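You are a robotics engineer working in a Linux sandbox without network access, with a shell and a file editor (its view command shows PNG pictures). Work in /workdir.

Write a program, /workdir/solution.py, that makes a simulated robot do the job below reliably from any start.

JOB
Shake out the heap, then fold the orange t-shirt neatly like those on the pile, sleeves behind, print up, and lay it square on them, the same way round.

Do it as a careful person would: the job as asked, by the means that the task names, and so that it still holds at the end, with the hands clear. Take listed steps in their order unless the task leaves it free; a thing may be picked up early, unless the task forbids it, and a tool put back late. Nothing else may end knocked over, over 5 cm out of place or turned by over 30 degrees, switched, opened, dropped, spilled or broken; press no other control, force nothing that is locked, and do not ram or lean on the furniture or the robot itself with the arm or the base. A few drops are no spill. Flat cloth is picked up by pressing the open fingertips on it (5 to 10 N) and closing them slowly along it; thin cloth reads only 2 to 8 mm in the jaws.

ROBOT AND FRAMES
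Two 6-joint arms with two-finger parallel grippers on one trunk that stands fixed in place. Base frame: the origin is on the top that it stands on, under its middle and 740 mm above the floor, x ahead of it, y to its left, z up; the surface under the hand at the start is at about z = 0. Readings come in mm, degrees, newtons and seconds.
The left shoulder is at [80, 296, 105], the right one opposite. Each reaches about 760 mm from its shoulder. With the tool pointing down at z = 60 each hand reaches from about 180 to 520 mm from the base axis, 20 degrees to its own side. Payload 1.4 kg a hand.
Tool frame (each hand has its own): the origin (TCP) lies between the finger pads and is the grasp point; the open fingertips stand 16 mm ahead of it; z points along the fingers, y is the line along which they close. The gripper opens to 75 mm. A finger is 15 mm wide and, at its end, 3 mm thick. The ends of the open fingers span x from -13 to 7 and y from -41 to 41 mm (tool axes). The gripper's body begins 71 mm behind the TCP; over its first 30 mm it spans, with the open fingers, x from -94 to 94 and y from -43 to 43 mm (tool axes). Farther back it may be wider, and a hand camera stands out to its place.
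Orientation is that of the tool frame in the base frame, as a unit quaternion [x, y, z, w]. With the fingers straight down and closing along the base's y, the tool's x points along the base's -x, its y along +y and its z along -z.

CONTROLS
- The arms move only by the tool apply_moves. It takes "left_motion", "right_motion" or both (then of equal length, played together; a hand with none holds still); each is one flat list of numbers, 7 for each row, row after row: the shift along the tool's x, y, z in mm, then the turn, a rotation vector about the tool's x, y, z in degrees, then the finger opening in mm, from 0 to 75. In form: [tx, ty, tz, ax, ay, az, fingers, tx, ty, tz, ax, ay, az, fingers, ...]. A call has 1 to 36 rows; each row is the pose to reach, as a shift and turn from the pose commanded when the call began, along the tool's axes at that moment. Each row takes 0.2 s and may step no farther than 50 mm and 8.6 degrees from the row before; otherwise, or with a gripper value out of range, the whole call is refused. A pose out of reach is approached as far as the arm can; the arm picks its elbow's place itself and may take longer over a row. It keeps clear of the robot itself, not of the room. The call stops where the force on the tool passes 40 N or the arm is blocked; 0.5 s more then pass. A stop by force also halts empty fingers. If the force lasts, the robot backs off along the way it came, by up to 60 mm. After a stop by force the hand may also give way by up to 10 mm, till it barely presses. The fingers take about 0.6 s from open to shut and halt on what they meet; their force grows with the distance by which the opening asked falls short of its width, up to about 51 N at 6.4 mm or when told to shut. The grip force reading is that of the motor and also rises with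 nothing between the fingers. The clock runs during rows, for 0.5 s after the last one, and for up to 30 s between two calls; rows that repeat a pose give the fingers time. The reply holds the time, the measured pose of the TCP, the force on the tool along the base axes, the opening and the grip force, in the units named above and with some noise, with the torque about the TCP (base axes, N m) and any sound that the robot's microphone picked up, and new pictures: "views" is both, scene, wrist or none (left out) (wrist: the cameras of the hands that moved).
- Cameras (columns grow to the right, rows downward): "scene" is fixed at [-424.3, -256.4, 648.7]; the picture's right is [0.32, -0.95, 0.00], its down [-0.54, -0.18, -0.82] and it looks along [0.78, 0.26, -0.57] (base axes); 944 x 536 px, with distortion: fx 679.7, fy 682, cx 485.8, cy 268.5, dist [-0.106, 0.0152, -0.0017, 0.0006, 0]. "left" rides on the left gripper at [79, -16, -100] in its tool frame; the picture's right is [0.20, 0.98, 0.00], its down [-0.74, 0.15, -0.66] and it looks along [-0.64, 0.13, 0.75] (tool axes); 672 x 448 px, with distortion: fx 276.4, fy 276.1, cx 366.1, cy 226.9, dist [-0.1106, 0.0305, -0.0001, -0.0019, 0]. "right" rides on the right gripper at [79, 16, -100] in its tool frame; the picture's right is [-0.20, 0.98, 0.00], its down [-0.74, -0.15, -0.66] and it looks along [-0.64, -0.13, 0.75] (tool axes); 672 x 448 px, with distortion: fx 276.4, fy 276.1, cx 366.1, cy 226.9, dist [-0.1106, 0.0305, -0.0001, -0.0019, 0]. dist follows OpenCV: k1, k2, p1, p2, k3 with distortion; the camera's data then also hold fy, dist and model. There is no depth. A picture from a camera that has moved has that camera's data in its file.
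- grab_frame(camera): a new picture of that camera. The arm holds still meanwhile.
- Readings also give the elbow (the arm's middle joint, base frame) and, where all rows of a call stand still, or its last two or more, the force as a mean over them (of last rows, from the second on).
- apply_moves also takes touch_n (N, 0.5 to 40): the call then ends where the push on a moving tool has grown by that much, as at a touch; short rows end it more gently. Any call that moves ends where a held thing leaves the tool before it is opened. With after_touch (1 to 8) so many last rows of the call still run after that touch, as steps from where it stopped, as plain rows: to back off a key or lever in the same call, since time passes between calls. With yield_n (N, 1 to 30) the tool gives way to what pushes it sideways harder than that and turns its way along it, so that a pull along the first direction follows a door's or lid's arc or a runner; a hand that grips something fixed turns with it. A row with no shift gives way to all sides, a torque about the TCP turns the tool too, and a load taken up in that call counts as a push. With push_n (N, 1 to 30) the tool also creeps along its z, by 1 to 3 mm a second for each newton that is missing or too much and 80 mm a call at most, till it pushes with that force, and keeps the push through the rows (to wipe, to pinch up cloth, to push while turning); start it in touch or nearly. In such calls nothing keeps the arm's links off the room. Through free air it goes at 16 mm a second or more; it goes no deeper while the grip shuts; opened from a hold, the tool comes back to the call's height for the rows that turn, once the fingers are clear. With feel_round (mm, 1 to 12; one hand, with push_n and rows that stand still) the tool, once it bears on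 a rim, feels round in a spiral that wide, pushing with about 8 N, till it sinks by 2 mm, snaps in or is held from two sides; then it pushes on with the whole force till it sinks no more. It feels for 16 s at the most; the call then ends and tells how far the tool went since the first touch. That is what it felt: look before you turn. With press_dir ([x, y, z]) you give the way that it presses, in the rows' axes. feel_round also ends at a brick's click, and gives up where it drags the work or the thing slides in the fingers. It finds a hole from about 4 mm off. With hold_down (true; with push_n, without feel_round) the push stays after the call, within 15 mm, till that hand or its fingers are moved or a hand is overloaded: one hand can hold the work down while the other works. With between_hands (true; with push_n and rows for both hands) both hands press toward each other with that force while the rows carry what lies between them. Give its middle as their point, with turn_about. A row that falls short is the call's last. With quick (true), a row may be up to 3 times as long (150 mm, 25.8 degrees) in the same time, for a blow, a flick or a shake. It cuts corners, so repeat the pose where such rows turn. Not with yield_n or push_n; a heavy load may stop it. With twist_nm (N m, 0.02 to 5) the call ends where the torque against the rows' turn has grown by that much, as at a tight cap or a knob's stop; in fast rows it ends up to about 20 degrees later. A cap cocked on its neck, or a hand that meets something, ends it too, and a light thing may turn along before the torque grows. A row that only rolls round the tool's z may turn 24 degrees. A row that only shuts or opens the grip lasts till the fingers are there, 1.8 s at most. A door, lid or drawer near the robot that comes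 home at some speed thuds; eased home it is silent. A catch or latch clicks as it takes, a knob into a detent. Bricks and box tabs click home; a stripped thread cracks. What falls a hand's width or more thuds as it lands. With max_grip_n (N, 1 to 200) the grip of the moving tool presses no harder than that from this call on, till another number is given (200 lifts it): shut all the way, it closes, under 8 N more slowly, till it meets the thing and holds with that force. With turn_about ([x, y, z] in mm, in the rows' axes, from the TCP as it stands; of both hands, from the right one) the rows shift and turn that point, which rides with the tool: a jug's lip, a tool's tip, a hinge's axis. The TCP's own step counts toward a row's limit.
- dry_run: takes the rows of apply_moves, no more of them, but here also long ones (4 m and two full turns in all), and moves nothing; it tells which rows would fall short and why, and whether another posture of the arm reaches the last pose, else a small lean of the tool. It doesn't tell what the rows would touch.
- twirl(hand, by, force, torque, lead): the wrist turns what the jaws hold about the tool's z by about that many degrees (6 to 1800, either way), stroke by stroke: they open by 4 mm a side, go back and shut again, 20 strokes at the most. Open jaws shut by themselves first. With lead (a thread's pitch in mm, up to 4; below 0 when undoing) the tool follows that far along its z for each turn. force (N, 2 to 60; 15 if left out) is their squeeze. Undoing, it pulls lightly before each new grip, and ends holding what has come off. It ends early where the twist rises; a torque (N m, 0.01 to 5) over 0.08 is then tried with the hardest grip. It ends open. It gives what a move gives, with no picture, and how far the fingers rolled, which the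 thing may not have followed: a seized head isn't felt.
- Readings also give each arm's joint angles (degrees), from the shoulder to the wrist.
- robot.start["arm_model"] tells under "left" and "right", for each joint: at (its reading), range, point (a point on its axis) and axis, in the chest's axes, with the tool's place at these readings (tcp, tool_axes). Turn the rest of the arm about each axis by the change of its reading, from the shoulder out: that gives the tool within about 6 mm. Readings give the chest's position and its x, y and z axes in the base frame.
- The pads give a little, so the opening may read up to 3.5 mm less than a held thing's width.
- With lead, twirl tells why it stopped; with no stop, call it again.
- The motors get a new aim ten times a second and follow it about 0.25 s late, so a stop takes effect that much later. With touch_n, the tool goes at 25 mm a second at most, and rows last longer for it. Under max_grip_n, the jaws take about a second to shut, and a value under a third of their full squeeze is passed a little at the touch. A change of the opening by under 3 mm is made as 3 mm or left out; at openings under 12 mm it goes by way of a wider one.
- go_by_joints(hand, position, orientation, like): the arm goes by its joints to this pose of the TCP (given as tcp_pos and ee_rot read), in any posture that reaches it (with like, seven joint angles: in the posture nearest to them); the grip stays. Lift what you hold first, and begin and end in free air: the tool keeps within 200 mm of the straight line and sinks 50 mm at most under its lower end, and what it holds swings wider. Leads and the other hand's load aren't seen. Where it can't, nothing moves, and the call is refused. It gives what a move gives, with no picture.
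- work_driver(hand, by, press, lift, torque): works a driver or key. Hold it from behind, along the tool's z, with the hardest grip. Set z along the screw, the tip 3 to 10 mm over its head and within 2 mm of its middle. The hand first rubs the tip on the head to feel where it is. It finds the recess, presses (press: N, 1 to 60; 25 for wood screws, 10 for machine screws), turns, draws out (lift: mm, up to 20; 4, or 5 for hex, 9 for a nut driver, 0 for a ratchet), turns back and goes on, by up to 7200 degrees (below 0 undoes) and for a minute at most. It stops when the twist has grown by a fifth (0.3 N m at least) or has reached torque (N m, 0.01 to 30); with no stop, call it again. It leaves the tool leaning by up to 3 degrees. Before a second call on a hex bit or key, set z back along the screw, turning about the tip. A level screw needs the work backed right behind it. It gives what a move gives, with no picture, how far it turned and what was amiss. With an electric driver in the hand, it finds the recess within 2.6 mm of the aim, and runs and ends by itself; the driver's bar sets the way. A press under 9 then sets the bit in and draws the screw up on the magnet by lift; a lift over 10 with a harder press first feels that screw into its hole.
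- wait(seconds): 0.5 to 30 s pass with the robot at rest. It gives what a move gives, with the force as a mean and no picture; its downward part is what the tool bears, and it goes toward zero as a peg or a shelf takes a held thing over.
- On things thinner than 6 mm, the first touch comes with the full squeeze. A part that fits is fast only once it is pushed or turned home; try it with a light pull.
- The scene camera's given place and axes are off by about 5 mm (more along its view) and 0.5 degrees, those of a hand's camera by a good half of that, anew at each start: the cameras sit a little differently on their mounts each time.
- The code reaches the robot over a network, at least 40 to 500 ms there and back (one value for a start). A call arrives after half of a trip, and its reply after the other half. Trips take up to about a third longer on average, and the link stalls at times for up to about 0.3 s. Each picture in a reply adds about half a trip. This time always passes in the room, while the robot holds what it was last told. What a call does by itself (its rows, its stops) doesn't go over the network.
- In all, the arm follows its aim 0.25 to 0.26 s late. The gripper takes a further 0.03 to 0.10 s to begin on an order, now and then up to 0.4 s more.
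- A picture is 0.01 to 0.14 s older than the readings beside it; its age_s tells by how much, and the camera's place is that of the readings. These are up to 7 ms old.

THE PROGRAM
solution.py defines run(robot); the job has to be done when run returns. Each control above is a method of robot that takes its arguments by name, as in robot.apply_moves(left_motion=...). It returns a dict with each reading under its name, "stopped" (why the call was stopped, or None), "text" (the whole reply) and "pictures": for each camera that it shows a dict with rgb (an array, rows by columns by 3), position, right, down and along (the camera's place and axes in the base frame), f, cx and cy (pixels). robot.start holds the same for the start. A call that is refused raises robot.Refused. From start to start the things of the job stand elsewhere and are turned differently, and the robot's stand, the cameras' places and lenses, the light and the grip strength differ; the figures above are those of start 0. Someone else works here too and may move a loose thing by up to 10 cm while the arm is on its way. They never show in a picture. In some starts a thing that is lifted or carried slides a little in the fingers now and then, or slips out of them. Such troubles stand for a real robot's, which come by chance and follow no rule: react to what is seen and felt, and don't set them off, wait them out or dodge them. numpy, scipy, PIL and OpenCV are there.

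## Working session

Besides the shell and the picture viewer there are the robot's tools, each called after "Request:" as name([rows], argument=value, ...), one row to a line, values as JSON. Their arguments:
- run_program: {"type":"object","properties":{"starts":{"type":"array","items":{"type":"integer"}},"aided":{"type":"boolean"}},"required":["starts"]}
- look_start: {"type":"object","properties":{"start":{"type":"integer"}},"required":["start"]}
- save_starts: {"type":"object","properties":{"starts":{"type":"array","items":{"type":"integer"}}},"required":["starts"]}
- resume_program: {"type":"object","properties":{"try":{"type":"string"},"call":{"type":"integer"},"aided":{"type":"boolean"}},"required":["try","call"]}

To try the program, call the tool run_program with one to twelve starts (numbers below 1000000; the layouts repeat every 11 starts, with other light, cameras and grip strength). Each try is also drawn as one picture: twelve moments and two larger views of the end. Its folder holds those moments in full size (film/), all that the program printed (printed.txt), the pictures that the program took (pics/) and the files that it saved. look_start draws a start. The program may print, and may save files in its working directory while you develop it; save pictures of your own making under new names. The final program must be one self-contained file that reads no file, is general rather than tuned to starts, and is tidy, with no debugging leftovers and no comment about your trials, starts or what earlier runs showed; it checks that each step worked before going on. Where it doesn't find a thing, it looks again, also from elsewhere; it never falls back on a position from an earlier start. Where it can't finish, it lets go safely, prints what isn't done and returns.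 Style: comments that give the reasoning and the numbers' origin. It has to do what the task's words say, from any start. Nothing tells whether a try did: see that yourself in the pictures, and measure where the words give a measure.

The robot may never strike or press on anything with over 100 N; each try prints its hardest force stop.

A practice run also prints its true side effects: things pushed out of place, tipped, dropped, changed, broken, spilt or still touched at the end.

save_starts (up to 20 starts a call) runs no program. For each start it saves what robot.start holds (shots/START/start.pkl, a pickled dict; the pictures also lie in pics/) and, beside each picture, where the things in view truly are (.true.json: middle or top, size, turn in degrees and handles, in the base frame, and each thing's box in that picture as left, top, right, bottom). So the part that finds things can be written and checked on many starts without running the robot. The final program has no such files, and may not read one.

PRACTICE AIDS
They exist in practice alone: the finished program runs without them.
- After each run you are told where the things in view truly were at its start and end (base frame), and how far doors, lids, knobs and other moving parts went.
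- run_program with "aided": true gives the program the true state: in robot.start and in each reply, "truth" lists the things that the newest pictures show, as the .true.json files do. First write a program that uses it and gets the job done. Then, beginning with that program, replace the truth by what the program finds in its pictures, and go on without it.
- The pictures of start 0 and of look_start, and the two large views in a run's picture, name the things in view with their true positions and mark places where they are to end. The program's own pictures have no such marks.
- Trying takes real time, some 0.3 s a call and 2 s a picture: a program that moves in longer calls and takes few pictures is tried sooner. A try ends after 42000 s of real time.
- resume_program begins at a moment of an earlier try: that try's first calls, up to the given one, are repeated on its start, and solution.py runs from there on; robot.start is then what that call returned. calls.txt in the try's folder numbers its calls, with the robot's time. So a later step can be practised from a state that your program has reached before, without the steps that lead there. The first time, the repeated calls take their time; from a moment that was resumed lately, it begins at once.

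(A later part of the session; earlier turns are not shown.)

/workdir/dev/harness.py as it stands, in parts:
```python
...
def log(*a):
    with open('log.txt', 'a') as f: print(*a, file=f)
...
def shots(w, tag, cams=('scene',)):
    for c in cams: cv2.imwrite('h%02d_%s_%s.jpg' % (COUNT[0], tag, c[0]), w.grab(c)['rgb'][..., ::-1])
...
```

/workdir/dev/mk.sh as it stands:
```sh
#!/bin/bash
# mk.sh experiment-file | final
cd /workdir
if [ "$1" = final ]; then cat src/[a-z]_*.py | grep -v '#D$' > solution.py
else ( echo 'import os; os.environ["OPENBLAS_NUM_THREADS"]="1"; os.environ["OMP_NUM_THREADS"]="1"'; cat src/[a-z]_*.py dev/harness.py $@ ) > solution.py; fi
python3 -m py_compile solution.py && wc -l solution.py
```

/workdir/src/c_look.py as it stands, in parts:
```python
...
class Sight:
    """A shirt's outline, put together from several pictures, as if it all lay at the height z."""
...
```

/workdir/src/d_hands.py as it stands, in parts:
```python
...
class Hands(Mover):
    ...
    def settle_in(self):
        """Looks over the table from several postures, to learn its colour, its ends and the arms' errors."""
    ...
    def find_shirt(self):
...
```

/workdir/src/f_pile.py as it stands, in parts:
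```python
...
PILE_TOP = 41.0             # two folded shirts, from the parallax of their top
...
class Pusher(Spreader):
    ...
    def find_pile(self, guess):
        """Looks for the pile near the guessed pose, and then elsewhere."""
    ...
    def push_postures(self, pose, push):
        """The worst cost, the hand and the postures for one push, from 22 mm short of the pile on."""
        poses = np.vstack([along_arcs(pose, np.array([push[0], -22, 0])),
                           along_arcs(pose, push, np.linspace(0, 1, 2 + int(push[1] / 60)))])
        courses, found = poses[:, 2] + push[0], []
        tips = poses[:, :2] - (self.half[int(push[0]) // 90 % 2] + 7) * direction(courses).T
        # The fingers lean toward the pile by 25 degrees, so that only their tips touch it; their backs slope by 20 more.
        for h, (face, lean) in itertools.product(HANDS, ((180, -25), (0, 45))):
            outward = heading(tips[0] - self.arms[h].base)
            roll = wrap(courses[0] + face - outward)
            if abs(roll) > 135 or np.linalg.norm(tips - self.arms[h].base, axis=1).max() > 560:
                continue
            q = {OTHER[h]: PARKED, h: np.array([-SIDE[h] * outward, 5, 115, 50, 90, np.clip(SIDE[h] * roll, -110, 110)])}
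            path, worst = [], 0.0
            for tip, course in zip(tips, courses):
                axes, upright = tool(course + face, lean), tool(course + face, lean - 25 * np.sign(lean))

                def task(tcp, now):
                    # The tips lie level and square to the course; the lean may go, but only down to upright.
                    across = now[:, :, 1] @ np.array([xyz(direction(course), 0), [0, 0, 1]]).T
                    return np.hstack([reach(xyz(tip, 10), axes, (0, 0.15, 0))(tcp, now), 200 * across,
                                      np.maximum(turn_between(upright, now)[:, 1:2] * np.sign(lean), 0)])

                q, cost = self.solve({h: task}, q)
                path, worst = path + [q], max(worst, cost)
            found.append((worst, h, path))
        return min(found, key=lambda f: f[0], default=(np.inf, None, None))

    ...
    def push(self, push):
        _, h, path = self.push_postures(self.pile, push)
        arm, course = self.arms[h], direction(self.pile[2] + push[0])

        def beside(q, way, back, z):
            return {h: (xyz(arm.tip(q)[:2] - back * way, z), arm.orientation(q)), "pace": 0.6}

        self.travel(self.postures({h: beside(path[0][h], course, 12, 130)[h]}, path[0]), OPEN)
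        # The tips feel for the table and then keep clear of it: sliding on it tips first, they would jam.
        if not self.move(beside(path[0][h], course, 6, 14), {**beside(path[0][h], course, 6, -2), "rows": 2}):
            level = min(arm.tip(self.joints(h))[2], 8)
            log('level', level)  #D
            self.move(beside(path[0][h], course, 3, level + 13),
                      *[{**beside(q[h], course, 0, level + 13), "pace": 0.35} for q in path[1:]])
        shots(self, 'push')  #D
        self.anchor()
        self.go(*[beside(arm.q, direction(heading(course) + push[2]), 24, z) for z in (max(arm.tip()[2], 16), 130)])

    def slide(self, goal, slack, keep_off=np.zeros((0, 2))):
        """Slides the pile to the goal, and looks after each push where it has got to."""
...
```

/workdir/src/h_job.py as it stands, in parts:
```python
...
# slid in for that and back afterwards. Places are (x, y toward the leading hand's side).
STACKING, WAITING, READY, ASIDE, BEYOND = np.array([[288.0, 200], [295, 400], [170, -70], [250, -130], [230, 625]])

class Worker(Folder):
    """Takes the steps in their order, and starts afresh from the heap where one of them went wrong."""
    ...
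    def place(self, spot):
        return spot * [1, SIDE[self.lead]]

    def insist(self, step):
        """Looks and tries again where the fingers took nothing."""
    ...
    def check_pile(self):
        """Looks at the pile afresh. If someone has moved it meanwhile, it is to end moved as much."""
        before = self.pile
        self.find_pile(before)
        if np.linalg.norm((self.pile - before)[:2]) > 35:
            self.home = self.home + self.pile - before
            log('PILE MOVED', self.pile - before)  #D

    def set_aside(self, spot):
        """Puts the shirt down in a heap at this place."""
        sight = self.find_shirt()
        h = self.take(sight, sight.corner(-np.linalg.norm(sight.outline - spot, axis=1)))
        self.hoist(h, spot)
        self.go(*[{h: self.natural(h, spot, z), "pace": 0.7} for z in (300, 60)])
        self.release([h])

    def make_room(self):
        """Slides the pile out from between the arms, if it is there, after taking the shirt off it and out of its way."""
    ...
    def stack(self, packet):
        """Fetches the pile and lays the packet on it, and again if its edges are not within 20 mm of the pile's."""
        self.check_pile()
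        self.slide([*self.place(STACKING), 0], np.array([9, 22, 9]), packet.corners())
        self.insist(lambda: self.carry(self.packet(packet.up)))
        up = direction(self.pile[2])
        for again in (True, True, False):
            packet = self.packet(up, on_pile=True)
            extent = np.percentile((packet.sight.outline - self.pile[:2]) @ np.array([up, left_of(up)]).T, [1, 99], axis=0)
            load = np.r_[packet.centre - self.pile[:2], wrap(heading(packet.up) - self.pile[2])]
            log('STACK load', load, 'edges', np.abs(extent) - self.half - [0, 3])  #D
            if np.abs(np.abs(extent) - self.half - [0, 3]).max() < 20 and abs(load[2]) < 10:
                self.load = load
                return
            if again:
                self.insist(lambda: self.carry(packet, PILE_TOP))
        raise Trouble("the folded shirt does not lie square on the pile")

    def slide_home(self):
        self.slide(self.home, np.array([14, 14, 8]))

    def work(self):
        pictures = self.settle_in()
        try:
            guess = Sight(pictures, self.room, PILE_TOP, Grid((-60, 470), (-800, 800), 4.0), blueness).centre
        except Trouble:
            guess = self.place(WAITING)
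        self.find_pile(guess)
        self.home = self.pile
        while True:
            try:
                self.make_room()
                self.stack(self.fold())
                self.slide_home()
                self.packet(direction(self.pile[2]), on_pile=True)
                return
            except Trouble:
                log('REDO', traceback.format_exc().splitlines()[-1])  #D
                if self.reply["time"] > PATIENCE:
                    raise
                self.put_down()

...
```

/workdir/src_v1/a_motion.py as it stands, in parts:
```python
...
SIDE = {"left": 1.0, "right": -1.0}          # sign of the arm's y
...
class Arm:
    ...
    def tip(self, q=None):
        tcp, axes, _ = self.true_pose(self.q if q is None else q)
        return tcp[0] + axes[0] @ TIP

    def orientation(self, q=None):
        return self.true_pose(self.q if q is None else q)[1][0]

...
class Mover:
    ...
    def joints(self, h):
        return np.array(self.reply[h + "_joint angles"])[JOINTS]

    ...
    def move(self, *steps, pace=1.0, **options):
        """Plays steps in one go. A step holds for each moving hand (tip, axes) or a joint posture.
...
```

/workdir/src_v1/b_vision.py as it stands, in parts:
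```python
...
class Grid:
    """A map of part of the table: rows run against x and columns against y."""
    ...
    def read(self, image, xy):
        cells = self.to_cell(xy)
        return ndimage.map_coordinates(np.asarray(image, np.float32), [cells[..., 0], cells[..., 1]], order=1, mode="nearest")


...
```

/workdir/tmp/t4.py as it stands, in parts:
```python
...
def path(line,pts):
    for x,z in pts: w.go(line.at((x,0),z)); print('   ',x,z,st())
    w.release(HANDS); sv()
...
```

View /workdir/runs/027_start5/film.png

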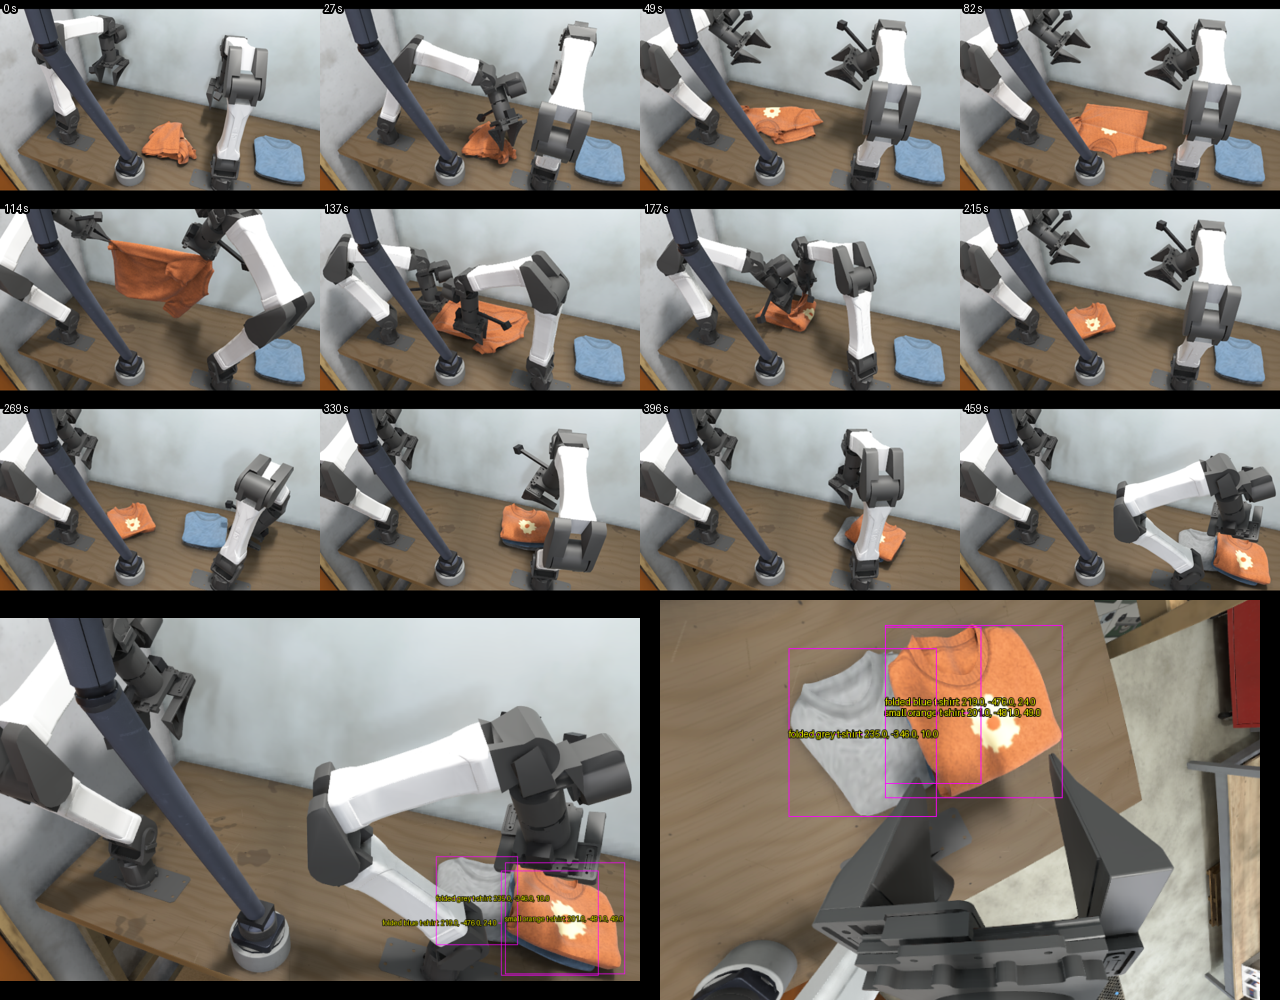

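```bash
cd /workdir; python3 - <<'EOF'
import re
p='src/f_pile.py'; s=open(p).read()
s=s.replace("lean toward the pile by 25 degrees","lean toward the pile by 15 degrees").replace("((180, -25), (0, 45))","((180, -15), (0, 35))").replace("lean - 25 * np.sign(lean)","lean - 15 * np.sign(lean)")
old=s[s.index("        # The tips feel for the table and then keep"):s.index("        shots(self, 'push')")]
new='''        # The tips feel for the table and then keep 4 mm over it: the lowest shirt is 20 mm thick, with rounded sides.
        if not self.move(beside(path[0][h], course, 6, 14), {**beside(path[0][h], course, 6, -4), "rows": 2}):
            level = arm.tip(self.joints(h))[2]
            log('level', level, 'lean', arm.orientation()[:2, 2] @ course)  #D
            for q in path:
                if self.move({**beside(q[h], course, 0, level + 4), "pace": 0.35}):
                    break
                log('   z err %.1f' % (arm.tip(self.joints(h))[2] - level - 4))  #D
'''
s=s.replace(old,new); open(p,'w').write(s)
p='src/h_job.py'; s=open(p).read()
s=s.replace("[[288.0, 200]","[[278.0, 200]").replace("np.array([9, 22, 9])","np.array([12, 22, 9])")
old=s[s.index("    def work(self):"):s.index("        while True:")]
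new='''    def look_round(self):
        pictures = self.settle_in()
        try:
            guess = Sight(pictures, self.room, PILE_TOP, Grid((-60, 470), (-800, 800), 4.0), blueness).centre
        except Trouble:
            guess = self.place(WAITING)
        self.find_pile(guess)
        self.home = self.pile

    def work(self):
        self.look_round()
'''
s=s.replace(old,new); open(p,'w').write(s)
EOF
cat > dev/e19.py <<'EOF'
def experiment(spy):
    w = Worker(spy); w.look_round()
    if abs(w.pile[1]) < 345:
        w.make_room()
    elif SIDE[w.lead] * w.find_shirt().centre[1] > -160:
        w.insist(lambda: w.set_aside(w.place(np.array([250., -230]))))
    w.check_pile()
    w.slide([*w.place(STACKING), 0], np.array([12, 22, 9]))
    w.slide_home()
EOF
dev/mk.sh dev/e19.py
```

```text
1855 solution.py
```

Request:
run_program(starts=[0,1,2,3,4,5,6,7,8,9,10,12], aided=true)

```text
start 0: the program ran to its end; ended at 232 s after 103 calls; force stops 0; side effects: none; picture: runs/028_start0/film.png
truly, at the start (base frame, mm): small orange t-shirt middle [188.0, -86.0, 22.0], its own corners (two of the hem, then the upper outer ends) [[276.0, -80.0, 2.0], [216.0, -10.0, 10.0], [134.0, 6.0, 15.0], [207.0, -190.0, 1.0]], the middle of its top edge [96.0, -26.0, 7.0], 23% lying open; folded blue t-shirt middle [179.0, -508.0, 30.0], turned -112.0 degrees; folded grey t-shirt middle [178.0, -517.0, 10.0], turned -115.0 degrees
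truly, at the end (base frame, mm): small orange t-shirt middle [227.0, 207.0, 31.0], its own corners (two of the hem, then the upper outer ends) [[248.0, 177.0, 1.0], [260.0, 207.0, 8.0], [273.0, 257.0, 49.0], [252.0, 276.0, 1.0]], the middle of its top edge [262.0, 263.0, 28.0], 19% lying open; folded blue t-shirt middle [192.0, -509.0, 30.0], turned -111.0 degrees; folded grey t-shirt middle [191.0, -515.0, 10.0], turned -111.0 degrees

start 1: the program ran to its end; ended at 82 s after 46 calls; force stops 0; side effects: none; picture: runs/028_start1/film.png
truly, at the start (base frame, mm): small orange t-shirt middle [191.0, 209.0, 22.0], its own corners (two of the hem, then the upper outer ends) [[268.0, 165.0, 2.0], [258.0, 256.0, 10.0], [198.0, 315.0, 15.0], [150.0, 111.0, 1.0]], the middle of its top edge [148.0, 309.0, 7.0], 24% lying open; folded blue t-shirt middle [228.0, -123.0, 30.0], turned -92.0 degrees; folded grey t-shirt middle [233.0, -130.0, 10.0], turned -94.0 degrees
truly, at the end (base frame, mm): small orange t-shirt middle [191.0, 209.0, 22.0], its own corners (two of the hem, then the upper outer ends) [[268.0, 165.0, 2.0], [258.0, 256.0, 10.0], [198.0, 314.0, 15.0], [150.0, 111.0, 1.0]], the middle of its top edge [148.0, 309.0, 7.0], 24% lying open; folded blue t-shirt middle [228.0, -123.0, 30.0], turned -92.0 degrees; folded grey t-shirt middle [233.0, -130.0, 10.0], turned -94.0 degrees; drum leaflet middle [324.0, -720.0, 213.0], turned -90.0 degrees
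<run_path>.Trouble: the fingers keep missing the cloth

start 2: the program ran to its end; ended at 280 s after 116 calls; force stops 0; side effects: none; picture: runs/028_start2/film.png
truly, at the start (base frame, mm): small orange t-shirt middle [171.0, -87.0, 22.0], its own corners (two of the hem, then the upper outer ends) [[167.0, 1.0, 2.0], [95.0, -57.0, 10.0], [78.0, -138.0, 15.0], [275.0, -70.0, 1.0]], the middle of its top edge [109.0, -178.0, 7.0], 24% lying open; folded blue t-shirt middle [134.0, -521.0, 30.0], turned -76.0 degrees; folded grey t-shirt middle [141.0, -522.0, 10.0], turned -79.0 degrees
truly, at the end (base frame, mm): small orange t-shirt middle [229.0, 227.0, 34.0], its own corners (two of the hem, then the upper outer ends) [[278.0, 271.0, 2.0], [185.0, 230.0, 1.0], [221.0, 241.0, 1.0], [260.0, 281.0, 59.0]], the middle of its top edge [282.0, 251.0, 10.0], 15% lying open; folded blue t-shirt middle [139.0, -507.0, 30.0], turned -82.0 degrees; folded grey t-shirt middle [141.0, -506.0, 10.0], turned -81.0 degrees

start 3: the program ran to its end; ended at 201 s after 104 calls; force stops 0; side effects: none; picture: runs/028_start3/film.png
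truly, at the start (base frame, mm): small orange t-shirt middle [189.0, -86.0, 22.0], its own corners (two of the hem, then the upper outer ends) [[277.0, -90.0, 2.0], [225.0, -14.0, 10.0], [145.0, 11.0, 15.0], [197.0, -192.0, 1.0]], the middle of its top edge [103.0, -18.0, 7.0], 24% lying open; folded blue t-shirt middle [114.0, -507.0, 30.0], turned -99.0 degrees; folded grey t-shirt middle [117.0, -515.0, 10.0], turned -102.0 degrees
truly, at the end (base frame, mm): small orange t-shirt middle [233.0, 200.0, 30.0], its own corners (two of the hem, then the upper outer ends) [[259.0, 157.0, 1.0], [255.0, 229.0, 26.0], [229.0, 260.0, 33.0], [222.0, 256.0, 1.0]], the middle of its top edge [315.0, 242.0, 8.0], 21% lying open; folded blue t-shirt middle [121.0, -508.0, 30.0], turned -103.0 degrees

start 4: the program ran to its end; ended at 112 s after 63 calls; force stops 0; side effects: none; picture: runs/028_start4/film.png
truly, at the start (base frame, mm): small orange t-shirt middle [168.0, -92.0, 22.0], its own corners (two of the hem, then the upper outer ends) [[125.0, -14.0, 2.0], [87.0, -98.0, 10.0], [107.0, -179.0, 15.0], [254.0, -30.0, 1.0]], the middle of its top edge [153.0, -201.0, 7.0], 24% lying open; folded blue t-shirt middle [214.0, -496.0, 30.0], turned -69.0 degrees; folded grey t-shirt middle [221.0, -496.0, 10.0], turned -72.0 degrees
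truly, at the end (base frame, mm): small orange t-shirt middle [259.0, 208.0, 32.0], its own corners (two of the hem, then the upper outer ends) [[244.0, 235.0, 12.0], [222.0, 126.0, 2.0], [257.0, 203.0, 1.0], [253.0, 273.0, 50.0]], the middle of its top edge [293.0, 213.0, 1.0], 17% lying open; folded blue t-shirt middle [214.0, -496.0, 30.0], turned -69.0 degrees; folded grey t-shirt middle [221.0, -496.0, 10.0], turned -72.0 degrees
<run_path>.Trouble: the pile is not to be seen

start 5: the program ran to its end; ended at 306 s after 113 calls; force stops 0; side effects: none; picture: runs/028_start5/film.png
truly, at the start (base frame, mm): small orange t-shirt middle [169.0, -89.0, 22.0], its own corners (two of the hem, then the upper outer ends) [[147.0, -4.0, 2.0], [89.0, -75.0, 10.0], [89.0, -159.0, 15.0], [268.0, -50.0, 1.0]], the middle of its top edge [128.0, -191.0, 7.0], 24% lying open; folded blue t-shirt middle [220.0, -482.0, 30.0], turned -88.0 degrees; folded grey t-shirt middle [227.0, -488.0, 10.0], turned -90.0 degrees
truly, at the end (base frame, mm): small orange t-shirt middle [229.0, 219.0, 32.0], its own corners (two of the hem, then the upper outer ends) [[272.0, 233.0, 7.0], [185.0, 256.0, 1.0], [229.0, 241.0, 1.0], [277.0, 237.0, 51.0]], the middle of its top edge [247.0, 200.0, 20.0], 15% lying open; folded blue t-shirt middle [217.0, -473.0, 30.0], turned -94.0 degrees; folded grey t-shirt middle [218.0, -477.0, 10.0], turned -94.0 degrees

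start 6: the program ran to its end; ended at 336 s after 129 calls; force stops 0; side effects: none; picture: runs/028_start6/film.png
truly, at the start (base frame, mm): small orange t-shirt middle [172.0, -86.0, 22.0], its own corners (two of the hem, then the upper outer ends) [[186.0, 2.0, 2.0], [104.0, -41.0, 10.0], [71.0, -118.0, 15.0], [278.0, -89.0, 1.0]], the middle of its top edge [95.0, -163.0, 7.0], 24% lying open; folded blue t-shirt middle [151.0, -509.0, 30.0], turned -91.0 degrees; folded grey t-shirt middle [157.0, -516.0, 10.0], turned -93.0 degrees
truly, at the end (base frame, mm): small orange t-shirt middle [284.0, 220.0, 33.0], its own corners (two of the hem, then the upper outer ends) [[248.0, 258.0, 74.0], [247.0, 173.0, 14.0], [291.0, 144.0, 1.0], [255.0, 166.0, 2.0]], the middle of its top edge [301.0, 273.0, 2.0], 18% lying open; folded blue t-shirt middle [147.0, -514.0, 30.0], turned -90.0 degrees

start 7: the program ran to its end; ended at 319 s after 118 calls; force stops 0; side effects: none; picture: runs/028_start7/film.png
truly, at the start (base frame, mm): small orange t-shirt middle [169.0, -89.0, 22.0], its own corners (two of the hem, then the upper outer ends) [[148.0, -3.0, 2.0], [89.0, -74.0, 10.0], [88.0, -158.0, 15.0], [268.0, -51.0, 1.0]], the middle of its top edge [127.0, -190.0, 7.0], 24% lying open; folded blue t-shirt middle [131.0, -514.0, 30.0], turned -84.0 degrees; folded grey t-shirt middle [138.0, -518.0, 10.0], turned -87.0 degrees
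truly, at the end (base frame, mm): small orange t-shirt middle [235.0, 218.0, 35.0], its own corners (two of the hem, then the upper outer ends) [[294.0, 267.0, 2.0], [175.0, 234.0, 2.0], [231.0, 240.0, 1.0], [264.0, 232.0, 56.0]], the middle of its top edge [269.0, 240.0, 25.0], 15% lying open; folded blue t-shirt middle [131.0, -509.0, 30.0], turned -83.0 degrees; folded grey t-shirt middle [135.0, -511.0, 10.0], turned -83.0 degrees

start 8: the program ran to its end; ended at 277 s after 113 calls; force stops 0; side effects: none; picture: runs/028_start8/film.png
truly, at the start (base frame, mm): small orange t-shirt middle [168.0, -93.0, 22.0], its own corners (two of the hem, then the upper outer ends) [[121.0, -17.0, 2.0], [88.0, -103.0, 10.0], [112.0, -183.0, 15.0], [251.0, -26.0, 1.0]], the middle of its top edge [159.0, -202.0, 7.0], 24% lying open; folded blue t-shirt middle [184.0, -505.0, 30.0], turned -87.0 degrees; folded grey t-shirt middle [191.0, -511.0, 10.0], turned -89.0 degrees
truly, at the end (base frame, mm): small orange t-shirt middle [237.0, 230.0, 33.0], its own corners (two of the hem, then the upper outer ends) [[285.0, 246.0, 5.0], [188.0, 257.0, 2.0], [229.0, 245.0, 1.0], [233.0, 278.0, 99.0]], the middle of its top edge [276.0, 214.0, 12.0], 16% lying open; folded blue t-shirt middle [174.0, -503.0, 30.0], turned -89.0 degrees; folded grey t-shirt middle [178.0, -509.0, 10.0], turned -90.0 degrees

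start 9: the program ran to its end; ended at 236 s after 98 calls; force stops 0; side effects: none; picture: runs/028_start9/film.png
truly, at the start (base frame, mm): small orange t-shirt middle [186.0, -106.0, 22.0], its own corners (two of the hem, then the upper outer ends) [[156.0, -189.0, 2.0], [244.0, -162.0, 10.0], [291.0, -94.0, 15.0], [82.0, -82.0, 1.0]], the middle of its top edge [277.0, -45.0, 7.0], 24% lying open; folded blue t-shirt middle [219.0, -471.0, 30.0], turned -95.0 degrees; folded grey t-shirt middle [223.0, -478.0, 10.0], turned -98.0 degrees
truly, at the end (base frame, mm): small orange t-shirt middle [270.0, 269.0, 25.0], its own corners (two of the hem, then the upper outer ends) [[305.0, 362.0, 2.0], [282.0, 286.0, 2.0], [182.0, 290.0, 1.0], [354.0, 238.0, 1.0]], the middle of its top edge [287.0, 182.0, 16.0], 24% lying open; folded blue t-shirt middle [213.0, -460.0, 30.0], turned -99.0 degrees

start 10: the program ran to its end; ended at 333 s after 134 calls; force stops 0; side effects: none; picture: runs/028_start10/film.png
truly, at the start (base frame, mm): small orange t-shirt middle [179.0, -107.0, 22.0], its own corners (two of the hem, then the upper outer ends) [[109.0, -161.0, 2.0], [197.0, -186.0, 10.0], [274.0, -154.0, 15.0], [105.0, -32.0, 1.0]], the middle of its top edge [288.0, -105.0, 7.0], 24% lying open; folded blue t-shirt middle [80.0, -512.0, 30.0], turned -76.0 degrees; folded grey t-shirt middle [87.0, -513.0, 10.0], turned -78.0 degrees
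truly, at the end (base frame, mm): small orange t-shirt middle [234.0, 245.0, 28.0], its own corners (two of the hem, then the upper outer ends) [[214.0, 176.0, 2.0], [235.0, 236.0, 2.0], [306.0, 209.0, 3.0], [175.0, 218.0, 1.0]], the middle of its top edge [231.0, 329.0, 2.0], 22% lying open; folded blue t-shirt middle [92.0, -505.0, 30.0], turned -74.0 degrees; folded grey t-shirt middle [92.0, -505.0, 10.0], turned -74.0 degrees

start 12: the program ran to its end; ended at 83 s after 46 calls; force stops 0; side effects: none; picture: runs/028_start12/film.png
truly, at the start (base frame, mm): small orange t-shirt middle [191.0, 209.0, 22.0], its own corners (two of the hem, then the upper outer ends) [[268.0, 165.0, 2.0], [258.0, 256.0, 10.0], [198.0, 315.0, 15.0], [150.0, 111.0, 1.0]], the middle of its top edge [148.0, 309.0, 7.0], 24% lying open; folded blue t-shirt middle [228.0, -123.0, 30.0], turned -92.0 degrees; folded grey t-shirt middle [233.0, -130.0, 10.0], turned -94.0 degrees
truly, at the end (base frame, mm): small orange t-shirt middle [191.0, 209.0, 22.0], its own corners (two of the hem, then the upper outer ends) [[268.0, 165.0, 2.0], [258.0, 256.0, 10.0], [198.0, 315.0, 15.0], [150.0, 111.0, 1.0]], the middle of its top edge [148.0, 309.0, 7.0], 24% lying open; folded blue t-shirt middle [228.0, -123.0, 30.0], turned -92.0 degrees; folded grey t-shirt middle [233.0, -130.0, 10.0], turned -94.0 degrees; drum leaflet middle [324.0, -720.0, 213.0], turned -90.0 degrees
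<run_path>.Trouble: the fingers keep missing the cloth
```

```bash
cd /workdir/runs; for s in 0 2 3 5 6 7 8 9 10; do echo == $s; grep -E "^(calib|pile|level|SLID|MISS|PILE)|push plan|expect|z err|stop|reach" 028_start$s/log.txt | cut -c1-170 | awk '/z err/{printf "%s ",$3; next}{print}' ; tail -2 028_start$s/log.txt | cut -c1-60; done
```

```text
== 0
calib 445.0 460.0 -733.0 {'left': np.float64(0.0), 'right': np.float64(1.5960633710822783e-05)} ['left', 'right']
pile [ 172.4 -512. ] -22 [183.7 166.2] 0.94 [('orange', [188.0, -86.0], 0), ('blue', [179.0, -508.0], -22.0), ('grey', [178.0, -517.0], -25.0)]
level {'right': np.float64(9.599092110866442)}
pile [ 170.7 -512.1] -22 [181.3 166.5] 0.95 [('orange', [227.0, 207.0], 0), ('blue', [179.0, -508.0], -22.0), ('grey', [178.0, -517.0], -25.0)]
  push plan [ 90.  370.   11.3] [270.  40.  10.] 4.2 2
  expect [ 281.1 -160.2  -10.7]
level 7.6475369170198615 lean -0.2799764427538054
-1.6 1.9 0.2 -2.4 0.1 -0.4 0.4 0.8 0.3 pile [ 276.2 -159. ] -8 [181.  165.6] 0.94 [('orange', [227.0, 207.0], 0), ('blue', [279.0, -155.0], -7.0), ('grey', [282.0, -162.0], -9.0)]
  push plan [270.   40.    6.6] 1.8 1
  expect [ 280.1 -199.8   -1. ]
level 3.1775342514670335 lean 0.25897629063128896
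-2.9 -1.4 -1.4 pile [ 269.1 -197.9] -0 [178.5 164.2] 0.95 [('orange', [227.0, 207.0], 0), ('blue', [273.0, -194.0], -2.0), ('grey', [278.0, -199.0], -4.0)]
SLID [ 276.1 -197.9   -0. ] goal [ 278. -200.    0.]
  push plan [ 90.  40. -10.] [270.  370.  -11.3] 4.2 2
  expect [ 279.6 -158.1  -10. ]
level -1.2404232671353057 lean 0.25881766908168885
-1.2 -1.0 -0.4 pile [ 273.  -156.1] -7 [181.  164.8] 0.94 [('orange', [227.0, 207.0], 0), ('blue', [275.0, -152.0], -7.0), ('grey', [280.0, -157.0], -8.0)]
  push plan [270.  370.  -11.3] [180.   25.   -4.2] 4.3 2
  expect [ 199.  -517.4  -18.3]
level 3.6842762482817513 lean 0.25897352036173854
-3.5 -1.2 -1.6 -0.7 -0.1 -0.5 -0.5 -0.1 -0.6 pile [ 184.3 -513.7] -21 [181.9 166.3] 0.95 [('orange', [227.0, 207.0], 0), ('blue', [192.0, -509.0], -21.0), ('grey', [191.0, -515.0], -21.0)]
SLID [ 190.8 -516.3  -21.3] goal [ 178.9 -514.6  -22. ]
SLID [ 190.8 -516.3  -21.3] goal [ 178.9 -514.6  -22. ]
FINISHED
== 2
calib 445.0 463.0 -724.0 {'left': np.float64(0.00023798494204366706), 'right': np.float64(0.009544949783376395)} ['left', 'right']
pile [ 130.7 -519.9] 15 [182.6 167.1] 0.95 [('orange', [171.0, -87.0], 0), ('blue', [134.0, -521.0], 14.0), ('grey', [141.0, -522.0], 11.0)]
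level {'right': np.float64(4.118981487928718)}
pile [ 130.3 -520.2] 14 [182.7 167.3] 0.95 [('orange', [229.0, 227.0], 0), ('blue', [134.0, -521.0], 14.0), ('grey', [141.0, -522.0], 11.0)]
  push plan [  0.  160.  -11.3] [ 90. 295.   0.] 4.4 2
  expect [ 295.2 -495.3    2.7]
level 4.167136991422332 lean 0.2588359710786533
-2.8 -1.8 -0.4 0.2 -0.1 pile [ 288.4 -499. ] 4 [181.1 165. ] 0.95 [('orange', [229.0, 227.0], 0), ('blue', [293.0, -498.0], 4.0), ('grey', [295.0, -503.0], 3.0)]
  push plan [ 90. 295.   0.] 2.4 1
  expect [ 276.5 -204.1    3.7]
level 3.0746907104833987 lean -0.23392063021276263
-0.3 1.7 1.5 -1.0 -0.3 -1.1 -0.3 pile [ 274.9 -200.2] 5 [178.6 165.4] 0.94 [('orange', [229.0, 227.0], 0), ('blue', [279.0, -202.0], 5.0), ('grey', [281.0, -205.0], 5.0)]
SLID [ 281.9 -199.7    4.7] goal [ 278. -200.    0.]
  push plan [270.  115.  -28.6] [270.  205.   22.7] [180.   85.   14.1] 7.0 3
  expect [ 262.8 -311.9  -24. ]
level -0.5972758104825502 lean 0.2588563515679802
-1.2 -0.5 -1.3 -1.8 pile [ 261.9 -307.6] -27 [180.2 162.6] 0.95 [('orange', [229.0, 227.0], 0), ('blue', [268.0, -310.0], -26.0), ('grey', [262.0, -316.0], -26.0)]
  push plan [270.  205.   22.7] [180.   70.   17.4] 4.8 2
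  expect [ 213.2 -506.9   -4.3]
level -1.4786477266449154 lean -0.07809498482055612
-1.8 0.5 -1.4 -1.1 -1.3 -2.3 pile [ 202.  -506.4] -8 [182.  165.2] 0.95 [('orange', [229.0, 227.0], 0), ('blue', [207.0, -508.0], -8.0), ('grey', [208.0, -511.0], -7.0)]
  push plan [180.   70.   17.4] 3.1 1
  expect [ 139.2 -507.9    9.1]
level 1.345307934185655 lean -0.19928145757845855
0.1 0.9 -0.1 -1.6 pile [ 135.3 -506.3] 8 [182.8 166.1] 0.95 [('orange', [229.0, 227.0], 0), ('blue', [139.0, -507.0], 8.0), ('grey', [141.0, -506.0], 9.0)]
SLID [ 142.3 -505.3    8.1] goal [ 137.5 -518.1   15. ]
SLID [ 142.3 -505.3    8.1] goal [ 137.5 -518.1   15. ]
FINISHED
== 3
calib 445.0 463.0 -733.0 {'left': np.float64(0.002093350915809688), 'right': np.float64(0.00039503620051937647)} ['left', 'right']
pile [ 109.8 -511.2] -9 [183.  166.6] 0.95 [('orange', [189.0, -86.0], 0), ('blue', [114.0, -507.0], -9.0), ('grey', [117.0, -515.0], -12.0)]
level {'right': np.float64(5.563924578939284)}
pile [ 110.2 -511.6] -9 [183.4 166.9] 0.95 [('orange', [233.0, 200.0], 0), ('blue', [114.0, -507.0], -9.0), ('grey', [117.0, -515.0], -12.0)]
  push plan [  0.  175.   11.3] [ 90. 325.   0.] 4.4 2
  expect [ 291.6 -522.9    2.3]
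level 3.576442747906661 lean 0.258813326537425
0.0 -0.6 -1.8 -0.8 -1.3 pile [ 281.7 -525.2] 4 [183.3 166.4] 0.95 [('orange', [233.0, 200.0], 0), ('blue', [286.0, -519.0], 4.0), ('grey', [289.0, -523.0], 2.0)]
  push plan [ 90. 325.   0.] 3.8 1
  expect [ 264.2 -200.6    4.3]
level 4.4587946589012155 lean -0.3155887294597032
-2.4 3.1 0.2 -3.1 -1.0 -1.1 -1.4 -0.8 pile [ 259.6 -200.9] 7 [180.1 166.6] 0.95 [('orange', [233.0, 200.0], 0), ('blue', [262.0, -197.0], 7.0), ('grey', [264.0, -198.0], 6.0)]
SLID [ 266.6 -200.     7.3] goal [ 278. -200.    0.]
  push plan [270. 355. -34.] [180.  100.   16.6] 5.4 2
  expect [ 207.8 -544.9  -26.7]
level 2.7398710121388277 lean 0.258856972820735
-2.1 -0.8 -0.6 -1.2 -2.1 -0.9 -0.5 -0.7 pile [ 199.5 -540.6] -29 [183.7 167. ] 0.95 [('orange', [233.0, 200.0], 0), ('blue', [204.0, -536.0], -29.0)]
  push plan [180.  100.   16.6] 2.3 1
  expect [ 112.2 -509.3  -12.1]
level 2.2466071277533555 lean -0.06352690804187693
-2.0 0.6 -2.8 -2.6 pile [ 115.6 -512.5] -13 [183.7 166.3] 0.95 [('orange', [233.0, 200.0], 0), ('blue', [121.0, -508.0], -13.0)]
SLID [ 122.4 -514.1  -13.1] goal [ 116.7 -512.3   -9. ]
SLID [ 122.4 -514.1  -13.1] goal [ 116.7 -512.3   -9. ]
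FINISHED
== 5
calib 445.0 466.0 -730.0 {'left': np.float64(0.0005334954667436981), 'right': np.float64(0.007423902304813167)} ['left', 'right']
pile [ 212.5 -487.3] 0 [182.6 164.2] 0.95 [('orange', [169.0, -89.0], 0), ('blue', [220.0, -482.0], 2.0), ('grey', [227.0, -488.0], 0.0)]
level {'right': np.float64(7.538455729965575)}
pile [ 214.1 -488.6] 2 [181.8 166.7] 0.95 [('orange', [229.0, 219.0], 0), ('blue', [220.0, -482.0], 2.0), ('grey', [227.0, -488.0], 0.0)]
  push plan [ 0. 70.  0.] [ 90. 280.   0.] 4.1 4
  expect [ 291.  -485.9    2. ]
level 1.8735675429652474 lean 0.2588067910875857
-1.2 0.1 -0.1 -0.3 pile [ 282.9 -485.9] 0 [180.6 164.2] 0.95 [('orange', [229.0, 219.0], 0), ('blue', [289.0, -482.0], 3.0), ('grey', [292.0, -487.0], 2.0)]
  push plan [ 90. 280.   0.] 3.2 1
  expect [ 289.9 -205.9    0. ]
level 2.9541675641150107 lean -0.14177086691414334
-0.0 1.1 0.4 -1.4 -1.3 -0.9 -1.1 pile [ 288.5 -206.7] 2 [179.2 164.8] 0.95 [('orange', [229.0, 219.0], 0), ('blue', [291.0, -203.0], 3.0), ('grey', [293.0, -208.0], 1.0)]
SLID [ 295.5 -206.4    2. ] goal [ 278. -200.    0.]
  push plan [270.  115.  -28.6] [270.  175.   22.7] 5.3 2
  expect [ 271.2 -317.6  -26.6]
level 3.8537019093670892 lean 0.2588630274732622
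-2.3 -1.7 -1.8 -0.4 pile [ 271.2 -324.3] -30 [181.7 164.1] 0.95 [('orange', [229.0, 219.0], 0), ('blue', [274.0, -322.0], -29.0), ('grey', [269.0, -323.0], -29.0)]
  push plan [270.  175.   22.7] 3.3 1
  expect [ 222.7 -492.8   -7. ]
level 3.400284050736726 lean -0.2147438931469729
-2.4 0.9 -0.0 -1.1 -1.1 pile [ 207.5 -498.7] -12 [182.1 166.8] 0.95 [('orange', [229.0, 219.0], 0), ('blue', [213.0, -493.0], -11.0), ('grey', [213.0, -493.0], -10.0)]
  push plan [90.  25.   6.2] 2.9 1
  expect [ 218.2 -475.5   -5.8]
level 4.513644378812732 lean -0.24117044803911294
-0.5 0.5 -0.2 pile [ 211.3 -478.3] -5 [181.9 166. ] 0.95 [('orange', [229.0, 219.0], 0), ('blue', [217.0, -473.0], -4.0), ('grey', [218.0, -477.0], -4.0)]
SLID [ 218.3 -478.9   -4.8] goal [ 219.5 -487.3    0. ]
SLID [ 218.3 -478.9   -4.8] goal [ 219.5 -487.3    0. ]
FINISHED
== 6
calib 445.0 463.0 -724.0 {'left': np.float64(0.0), 'right': np.float64(0.003699909507463729)} ['left', 'right']
pile [ 148.4 -512.1] 0 [180.6 166.3] 0.95 [('orange', [172.0, -86.0], 0), ('blue', [151.0, -509.0], -1.0), ('grey', [157.0, -516.0], -3.0)]
level {'left': np.float64(5.41471117430539)}
pile [ 149.1 -511.3] -1 [181.4 165.9] 0.94 [('orange', [284.0, 220.0], 0), ('blue', [151.0, -509.0], -1.0), ('grey', [157.0, -516.0], -3.0)]
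  push plan [  0.  145.   11.3] [ 90.  295.  -11.3] 4.4 4
  expect [ 300.4 -499.7   10.3]
level 0.4001272280678805 lean 0.25882033263083415
-2.2 -0.7 -1.1 -1.3 -0.9 pile [ 291.5 -503.2] 11 [180.4 165.9] 0.95 [('orange', [284.0, 220.0], 0), ('blue', [292.0, -500.0], 11.0), ('grey', [296.0, -501.0], 9.0)]
  push plan [ 90.  295.  -11.3] 3.0 1
  expect [ 269.3 -208.8    0. ]
level 1.1560470832795726 lean -0.2305336778142738
-0.1 1.2 1.1 -1.3 -0.0 0.6 -0.9 pile [ 266.1 -210.1] 3 [178.6 165. ] 0.94 [('orange', [284.0, 220.0], 0), ('blue', [268.0, -209.0], 3.0), ('grey', [270.0, -214.0], 1.0)]
SLID [ 273.1 -209.8    3. ] goal [ 278. -200.    0.]
  push plan [ 90.   55.  -13.7] [270. 370.   0.] [180.   55.    9.1] 6.0 3
  expect [ 276.8 -155.   -10.7]
level -0.9161911632386257 lean 0.2588215767675655
-0.7 -0.6 -1.9 pile [ 269.8 -154.2] -7 [180.1 164.9] 0.94 [('orange', [284.0, 220.0], 0), ('blue', [272.0, -153.0], -6.0), ('grey', [272.0, -158.0], -9.0)]
  push plan [270.  370.  -11.3] [180.  40.  10.] 5.4 2
  expect [ 197.6 -515.9  -18. ]
level 1.4225234850336363 lean 0.25894981626740476
-3.0 -2.1 -3.8 -2.9 -1.6 -1.1 -1.7 -1.5 1.1 pile [ 188.2 -512.6] -20 [181.8 165.9] 0.94 [('orange', [284.0, 220.0], 0), ('blue', [190.0, -512.0], -20.0)]
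  push plan [ 0.  25.   4.2] [180.   70.   17.4] 3.9 2
  expect [ 218.6 -522.7  -15.9]
level 10.557926915468855 lean -0.30804141847107036
0.2 0.7 1.9 pile [ 212.1 -522.8] -18 [181.9 165.8] 0.95 [('orange', [284.0, 220.0], 0), ('blue', [214.0, -522.0], -18.0), ('grey', [205.0, -524.0], -18.0)]
  push plan [180.   70.   17.4] 2.2 1
  expect [ 149.9 -513.8   -0.4]
level 0.7745620476920507 lean -0.20944479780766717
-0.3 0.7 -1.7 -2.2 pile [ 144.8 -516. ] -1 [181.2 166.8] 0.94 [('orange', [284.0, 220.0], 0), ('blue', [147.0, -514.0], 0.0)]
SLID [ 151.8 -516.2   -1.4] goal [ 155.4 -512.1    0. ]
SLID [ 151.8 -516.2   -1.4] goal [ 155.4 -512.1    0. ]
FINISHED
== 7
calib 445.0 460.0 -733.0 {'left': np.float64(0.006354508191921401), 'right': np.float64(0.0006541735784195342)} ['left', 'right']
pile [ 125.  -519.6] 6 [182.4 166.8] 0.94 [('orange', [169.0, -89.0], 0), ('blue', [131.0, -514.0], 6.0), ('grey', [138.0, -518.0], 3.0)]
level {'right': np.float64(7.549413132935349)}
pile [ 125.3 -519.3] 6 [182.1 167.1] 0.94 [('orange', [235.0, 218.0], 0), ('blue', [131.0, -514.0], 6.0), ('grey', [138.0, -518.0], 3.0)]
  push plan [  0. 145.   0.] [ 90.  310.  -11.3] 4.7 2
  expect [ 276.5 -503.4    6. ]
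level 5.629785054015901 lean 0.25882733798827195
-0.7 -1.5 -0.9 -1.4 0.1 pile [ 268.2 -509.7] 7 [182.3 166.3] 0.94 [('orange', [235.0, 218.0], 0), ('blue', [273.0, -502.0], 7.0), ('grey', [276.0, -505.0], 6.0)]
  push plan [ 90.  310.  -11.3] 3.3 1
  expect [ 268.  -199.4   -4.3]
level 6.3735512646685955 lean -0.23924517441058402
-0.5 1.3 1.0 -1.5 -0.9 -1.1 -1.1 0.1 pile [ 267.  -199.9] -1 [179.7 165.4] 0.95 [('orange', [235.0, 218.0], 0), ('blue', [271.0, -195.0], -2.0), ('grey', [272.0, -200.0], -3.0)]
SLID [ 274.  -200.1   -1.3] goal [ 278. -200.    0.]
  push plan [270.  130.  -10.8] [270. 205.   0.] [180.   85.   14.1] 6.2 3
  expect [ 258.8 -329.   -12.1]
level 4.39760707411639 lean 0.258873164710016
-2.6 -1.5 -1.7 -2.2 -1.7 pile [ 250.1 -325.8] -15 [181.2 162.7] 0.95 [('orange', [235.0, 218.0], 0), ('blue', [255.0, -320.0], -14.0), ('grey', [253.0, -326.0], -15.0)]
  push plan [270.  190.   11.3] [180.  100.    8.3] 4.2 2
  expect [ 225.7 -514.7   -3.8]
level 3.179863308514225 lean 0.2588480886177747
0.2 -0.7 -2.1 -0.9 -1.7 -1.3 pile [ 211.  -514.1] -7 [182.7 166.2] 0.94 [('orange', [235.0, 218.0], 0), ('blue', [216.0, -508.0], -6.0), ('grey', [217.0, -514.0], -7.0)]
  push plan [180.   85.   14.1] 2.0 1
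  expect [ 133.2 -515.3    7.3]
level 4.791445257649409 lean -0.2573366936022389
-2.2 0.5 1.3 -2.2 pile [ 125.  -514.3] 7 [182.2 167.3] 0.94 [('orange', [235.0, 218.0], 0), ('blue', [131.0, -509.0], 7.0), ('grey', [135.0, -511.0], 7.0)]
SLID [ 132.  -513.5    7.3] goal [ 131.9 -518.9    6. ]
SLID [ 132.  -513.5    7.3] goal [ 131.9 -518.9    6. ]
FINISHED
== 8
calib 448.0 463.0 -733.0 {'left': np.float64(0.0), 'right': np.float64(1.7206457829429927e-05)} ['left', 'right']
pile [ 178.  -507.7] 2 [183.  165.5] 0.95 [('orange', [168.0, -93.0], 0), ('blue', [184.0, -505.0], 3.0), ('grey', [191.0, -511.0], 1.0)]
level {'right': np.float64(9.556910827109037)}
pile [ 178.8 -507.6] 0 [182.6 166.3] 0.95 [('orange', [237.0, 230.0], 0), ('blue', [184.0, -505.0], 3.0), ('grey', [191.0, -511.0], 1.0)]
  push plan [  0.  115.    9.5] [ 90.  295.  -11.3] 4.3 2
  expect [ 300.3 -498.     9.5]
level 3.875160268901002 lean 0.25881314337684475
-1.2 -1.5 -0.2 0.0 pile [ 291.2 -502.5] 11 [180.8 165.6] 0.95 [('orange', [237.0, 230.0], 0), ('blue', [296.0, -498.0], 11.0), ('grey', [299.0, -500.0], 9.0)]
  push plan [ 90.  295.  -11.3] 2.6 1
  expect [ 273.1 -207.8   -0.8]
level 4.604927860471493 lean -0.1812747901829807
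-0.1 1.1 2.1 -1.1 -2.0 -1.3 1.2 pile [ 273.1 -209.9] 1 [180.8 165.2] 0.95 [('orange', [237.0, 230.0], 0), ('blue', [276.0, -207.0], 2.0), ('grey', [278.0, -212.0], 0.0)]
SLID [ 280.1 -209.7    1.2] goal [ 278. -200.    0.]
  push plan [270.   70.  -17.4] [270.  235.   11.3] [180.   40.    6.6] 5.9 3
  expect [ 270.9 -278.8  -16.2]
level 4.464120235646771 lean 0.258862176405244
-3.1 -1.9 -2.0 -2.9 pile [ 266.  -278.1] -17 [179.6 165.5] 0.95 [('orange', [237.0, 230.0], 0), ('blue', [270.0, -276.0], -17.0), ('grey', [267.0, -281.0], -19.0)]
  push plan [270.  235.   11.3] [180.   40.    6.6] 3.9 2
  expect [ 225.7 -510.1   -5.9]
level 3.072638341587947 lean 0.258857833832139
-2.5 -1.5 0.3 -0.7 -2.6 -0.8 pile [ 209.4 -506.3] -9 [181.4 165.4] 0.95 [('orange', [237.0, 230.0], 0), ('blue', [216.0, -504.0], -8.0), ('grey', [216.0, -509.0], -9.0)]
  push plan [180.  40.  10.] 2.2 1
  expect [ 176.5 -504.7    1.1]
level 3.8246646671684132 lean -0.22965177240027096
0.8 1.2 1.5 pile [ 167.4 -506. ] 0 [182.7 166.3] 0.95 [('orange', [237.0, 230.0], 0), ('blue', [174.0, -503.0], 1.0), ('grey', [178.0, -509.0], 0.0)]
SLID [ 174.4 -506.     0.1] goal [ 185.  -507.5    2. ]
SLID [ 174.4 -506.     0.1] goal [ 185.  -507.5    2. ]
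FINISHED
== 9
calib 448.0 466.0 -736.0 {'left': np.float64(0.000548113013234322), 'right': np.float64(0.0)} ['left', 'right']
pile [ 212.4 -470.1] -5 [184.4 166.9] 0.95 [('orange', [186.0, -106.0], 0), ('blue', [219.0, -471.0], -5.0), ('grey', [223.0, -478.0], -8.0)]
level {'right': np.float64(7.67946580563485)}
pile [ 213.1 -470.4] -6 [183.7 168. ] 0.95 [('orange', [270.0, 269.0], 0), ('blue', [219.0, -471.0], -5.0), ('grey', [223.0, -478.0], -8.0)]
  push plan [ 90.  220.  -11.3] [90.  55.  13.7] 4.3 8
  expect [ 264.5 -256.   -17.3]
level 2.0008684095962117 lean -0.0766204769316053
2.4 2.2 -0.7 1.5 -0.4 -0.1 pile [ 257.6 -252.3] -12 [181.2 167. ] 0.94 [('orange', [270.0, 269.0], 0), ('blue', [263.0, -254.0], -13.0), ('grey', [265.0, -260.0], -15.0)]
  push plan [90.  55.   9.1] 2.2 1
  expect [ 271.9 -199.4   -3.2]
level 0.6850058578312321 lean 0.25881103800300154
1.6 -0.1 -0.3 pile [ 265.4 -197.2] -0 [180.9 166.7] 0.96 [('orange', [270.0, 269.0], 0), ('blue', [268.0, -197.0], 1.0), ('grey', [275.0, -202.0], -1.0)]
SLID [ 272.4 -197.2   -0.2] goal [ 278. -200.    0.]
  push plan [270.   70.  -17.4] [270.  205.   11.3] 4.2 2
  expect [ 261.5 -266.1  -17.6]
level 1.9020596862645789 lean 0.2588682927206543
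-2.8 -1.7 -2.1 -0.5 pile [ 259.4 -263.2] -19 [181.4 167.1] 0.95 [('orange', [270.0, 269.0], 0), ('blue', [264.0, -264.0], -18.0), ('grey', [265.0, -270.0], -20.0)]
  push plan [270.  205.   11.3] 2.4 1
  expect [ 220.1 -464.9   -7.3]
level 1.1551768985752098 lean 0.2588598595798578
-2.2 -1.8 -0.8 0.3 1.0 0.9 pile [ 206.8 -459.2] -9 [182.9 167.3] 0.95 [('orange', [270.0, 269.0], 0), ('blue', [213.0, -460.0], -9.0)]
SLID [ 213.7 -460.3   -9.3] goal [ 219.4 -470.7   -5. ]
SLID [ 213.7 -460.3   -9.3] goal [ 219.4 -470.7   -5. ]
FINISHED
== 10
calib 445.0 463.0 -736.0 {'left': np.float64(0.006391154722130251), 'right': np.float64(0.02670407846564578)} ['left', 'right']
pile [  74.  -515.8] 15 [182.  167.9] 0.94 [('orange', [179.0, -107.0], 0), ('blue', [80.0, -512.0], 14.0), ('grey', [87.0, -513.0], 12.0)]
level {'right': np.float64(14.285266837349274)}
pile [  74.8 -516.8] 15 [183.3 168.7] 0.95 [('orange', [234.0, 245.0], 0), ('blue', [80.0, -512.0], 14.0), ('grey', [87.0, -513.0], 12.0)]
  push plan [  0.  220.  -11.3] [ 90. 280.   0.] 4.5 2
  expect [ 298.3 -479.4    3.7]
level 7.630333905410481 lean 0.2588117100535733
-1.4 0.0 -0.5 -0.3 -0.6 -0.3 pile [ 291.2 -482.6] 5 [183.7 167.2] 0.95 [('orange', [234.0, 245.0], 0), ('blue', [295.0, -475.0], 5.0), ('grey', [297.0, -480.0], 4.0)]
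  push plan [ 90. 280.   0.] 2.5 1
  expect [ 275.4 -203.     4.7]
level 4.338535249301856 lean -0.08222105642465358
-0.3 1.0 1.2 -2.3 0.0 -1.0 -0.9 pile [ 268.2 -201.6] 8 [181.4 166.7] 0.95 [('orange', [234.0, 245.0], 0), ('blue', [272.0, -198.0], 8.0), ('grey', [274.0, -201.0], 7.0)]
SLID [ 275.2 -200.7    7.7] goal [ 278. -200.    0.]
  push plan [ 90.   70.  -17.4] [270. 385.   0.] [180.  130.   21.6] 6.8 3
  expect [ 276.5 -131.    -9.8]
level 1.7028957169051324 lean 0.2588039913777676
-0.8 0.2 -1.6 -0.1 pile [ 271.2 -126.7] -7 [183.  167.9] 0.95 [('orange', [234.0, 245.0], 0), ('blue', [274.0, -124.0], -6.0), ('grey', [273.0, -130.0], -7.0)]
  push plan [270.   25.   -2.1] [270. 355.   0.] [180.  145.   22.7] 6.5 3
  expect [ 274.7 -152.3   -8.8]
level 4.6785992327380335 lean 0.2810052098598705
-3.0 -1.6 -1.6 pile [ 268.4 -146.3] -11 [181.6 166.5] 0.95 [('orange', [234.0, 245.0], 0), ('blue', [272.0, -143.0], -11.0), ('grey', [270.0, -149.0], -11.0)]
  push plan [270. 370.   0.] [180.  130.   21.6] 5.0 2
  expect [ 205.6 -511.   -10.8]
level 4.772270369921987 lean 0.2588624957111726
-1.8 -1.7 -1.7 -2.0 -1.5 -1.2 -1.4 -0.8 -1.0 pile [ 195.8 -508.6] -13 [183.7 166.8] 0.95 [('orange', [234.0, 245.0], 0), ('blue', [201.0, -503.0], -13.0), ('grey', [198.0, -507.0], -13.0)]
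  push plan [180.  115.   28.6] 2.8 1
  expect [  88.9 -513.1   15.8]
level 4.239873547396908 lean -0.16686948115550307
1.1 -0.3 -1.5 -0.2 pile [  86.9 -509. ] 16 [182.6 168.3] 0.95 [('orange', [234.0, 245.0], 0), ('blue', [92.0, -505.0], 16.0), ('grey', [92.0, -505.0], 16.0)]
SLID [  93.6 -507.1   15.8] goal [  80.8 -513.9   15. ]
SLID [  93.6 -507.1   15.8] goal [  80.8 -513.9   15. ]
FINISHED
```

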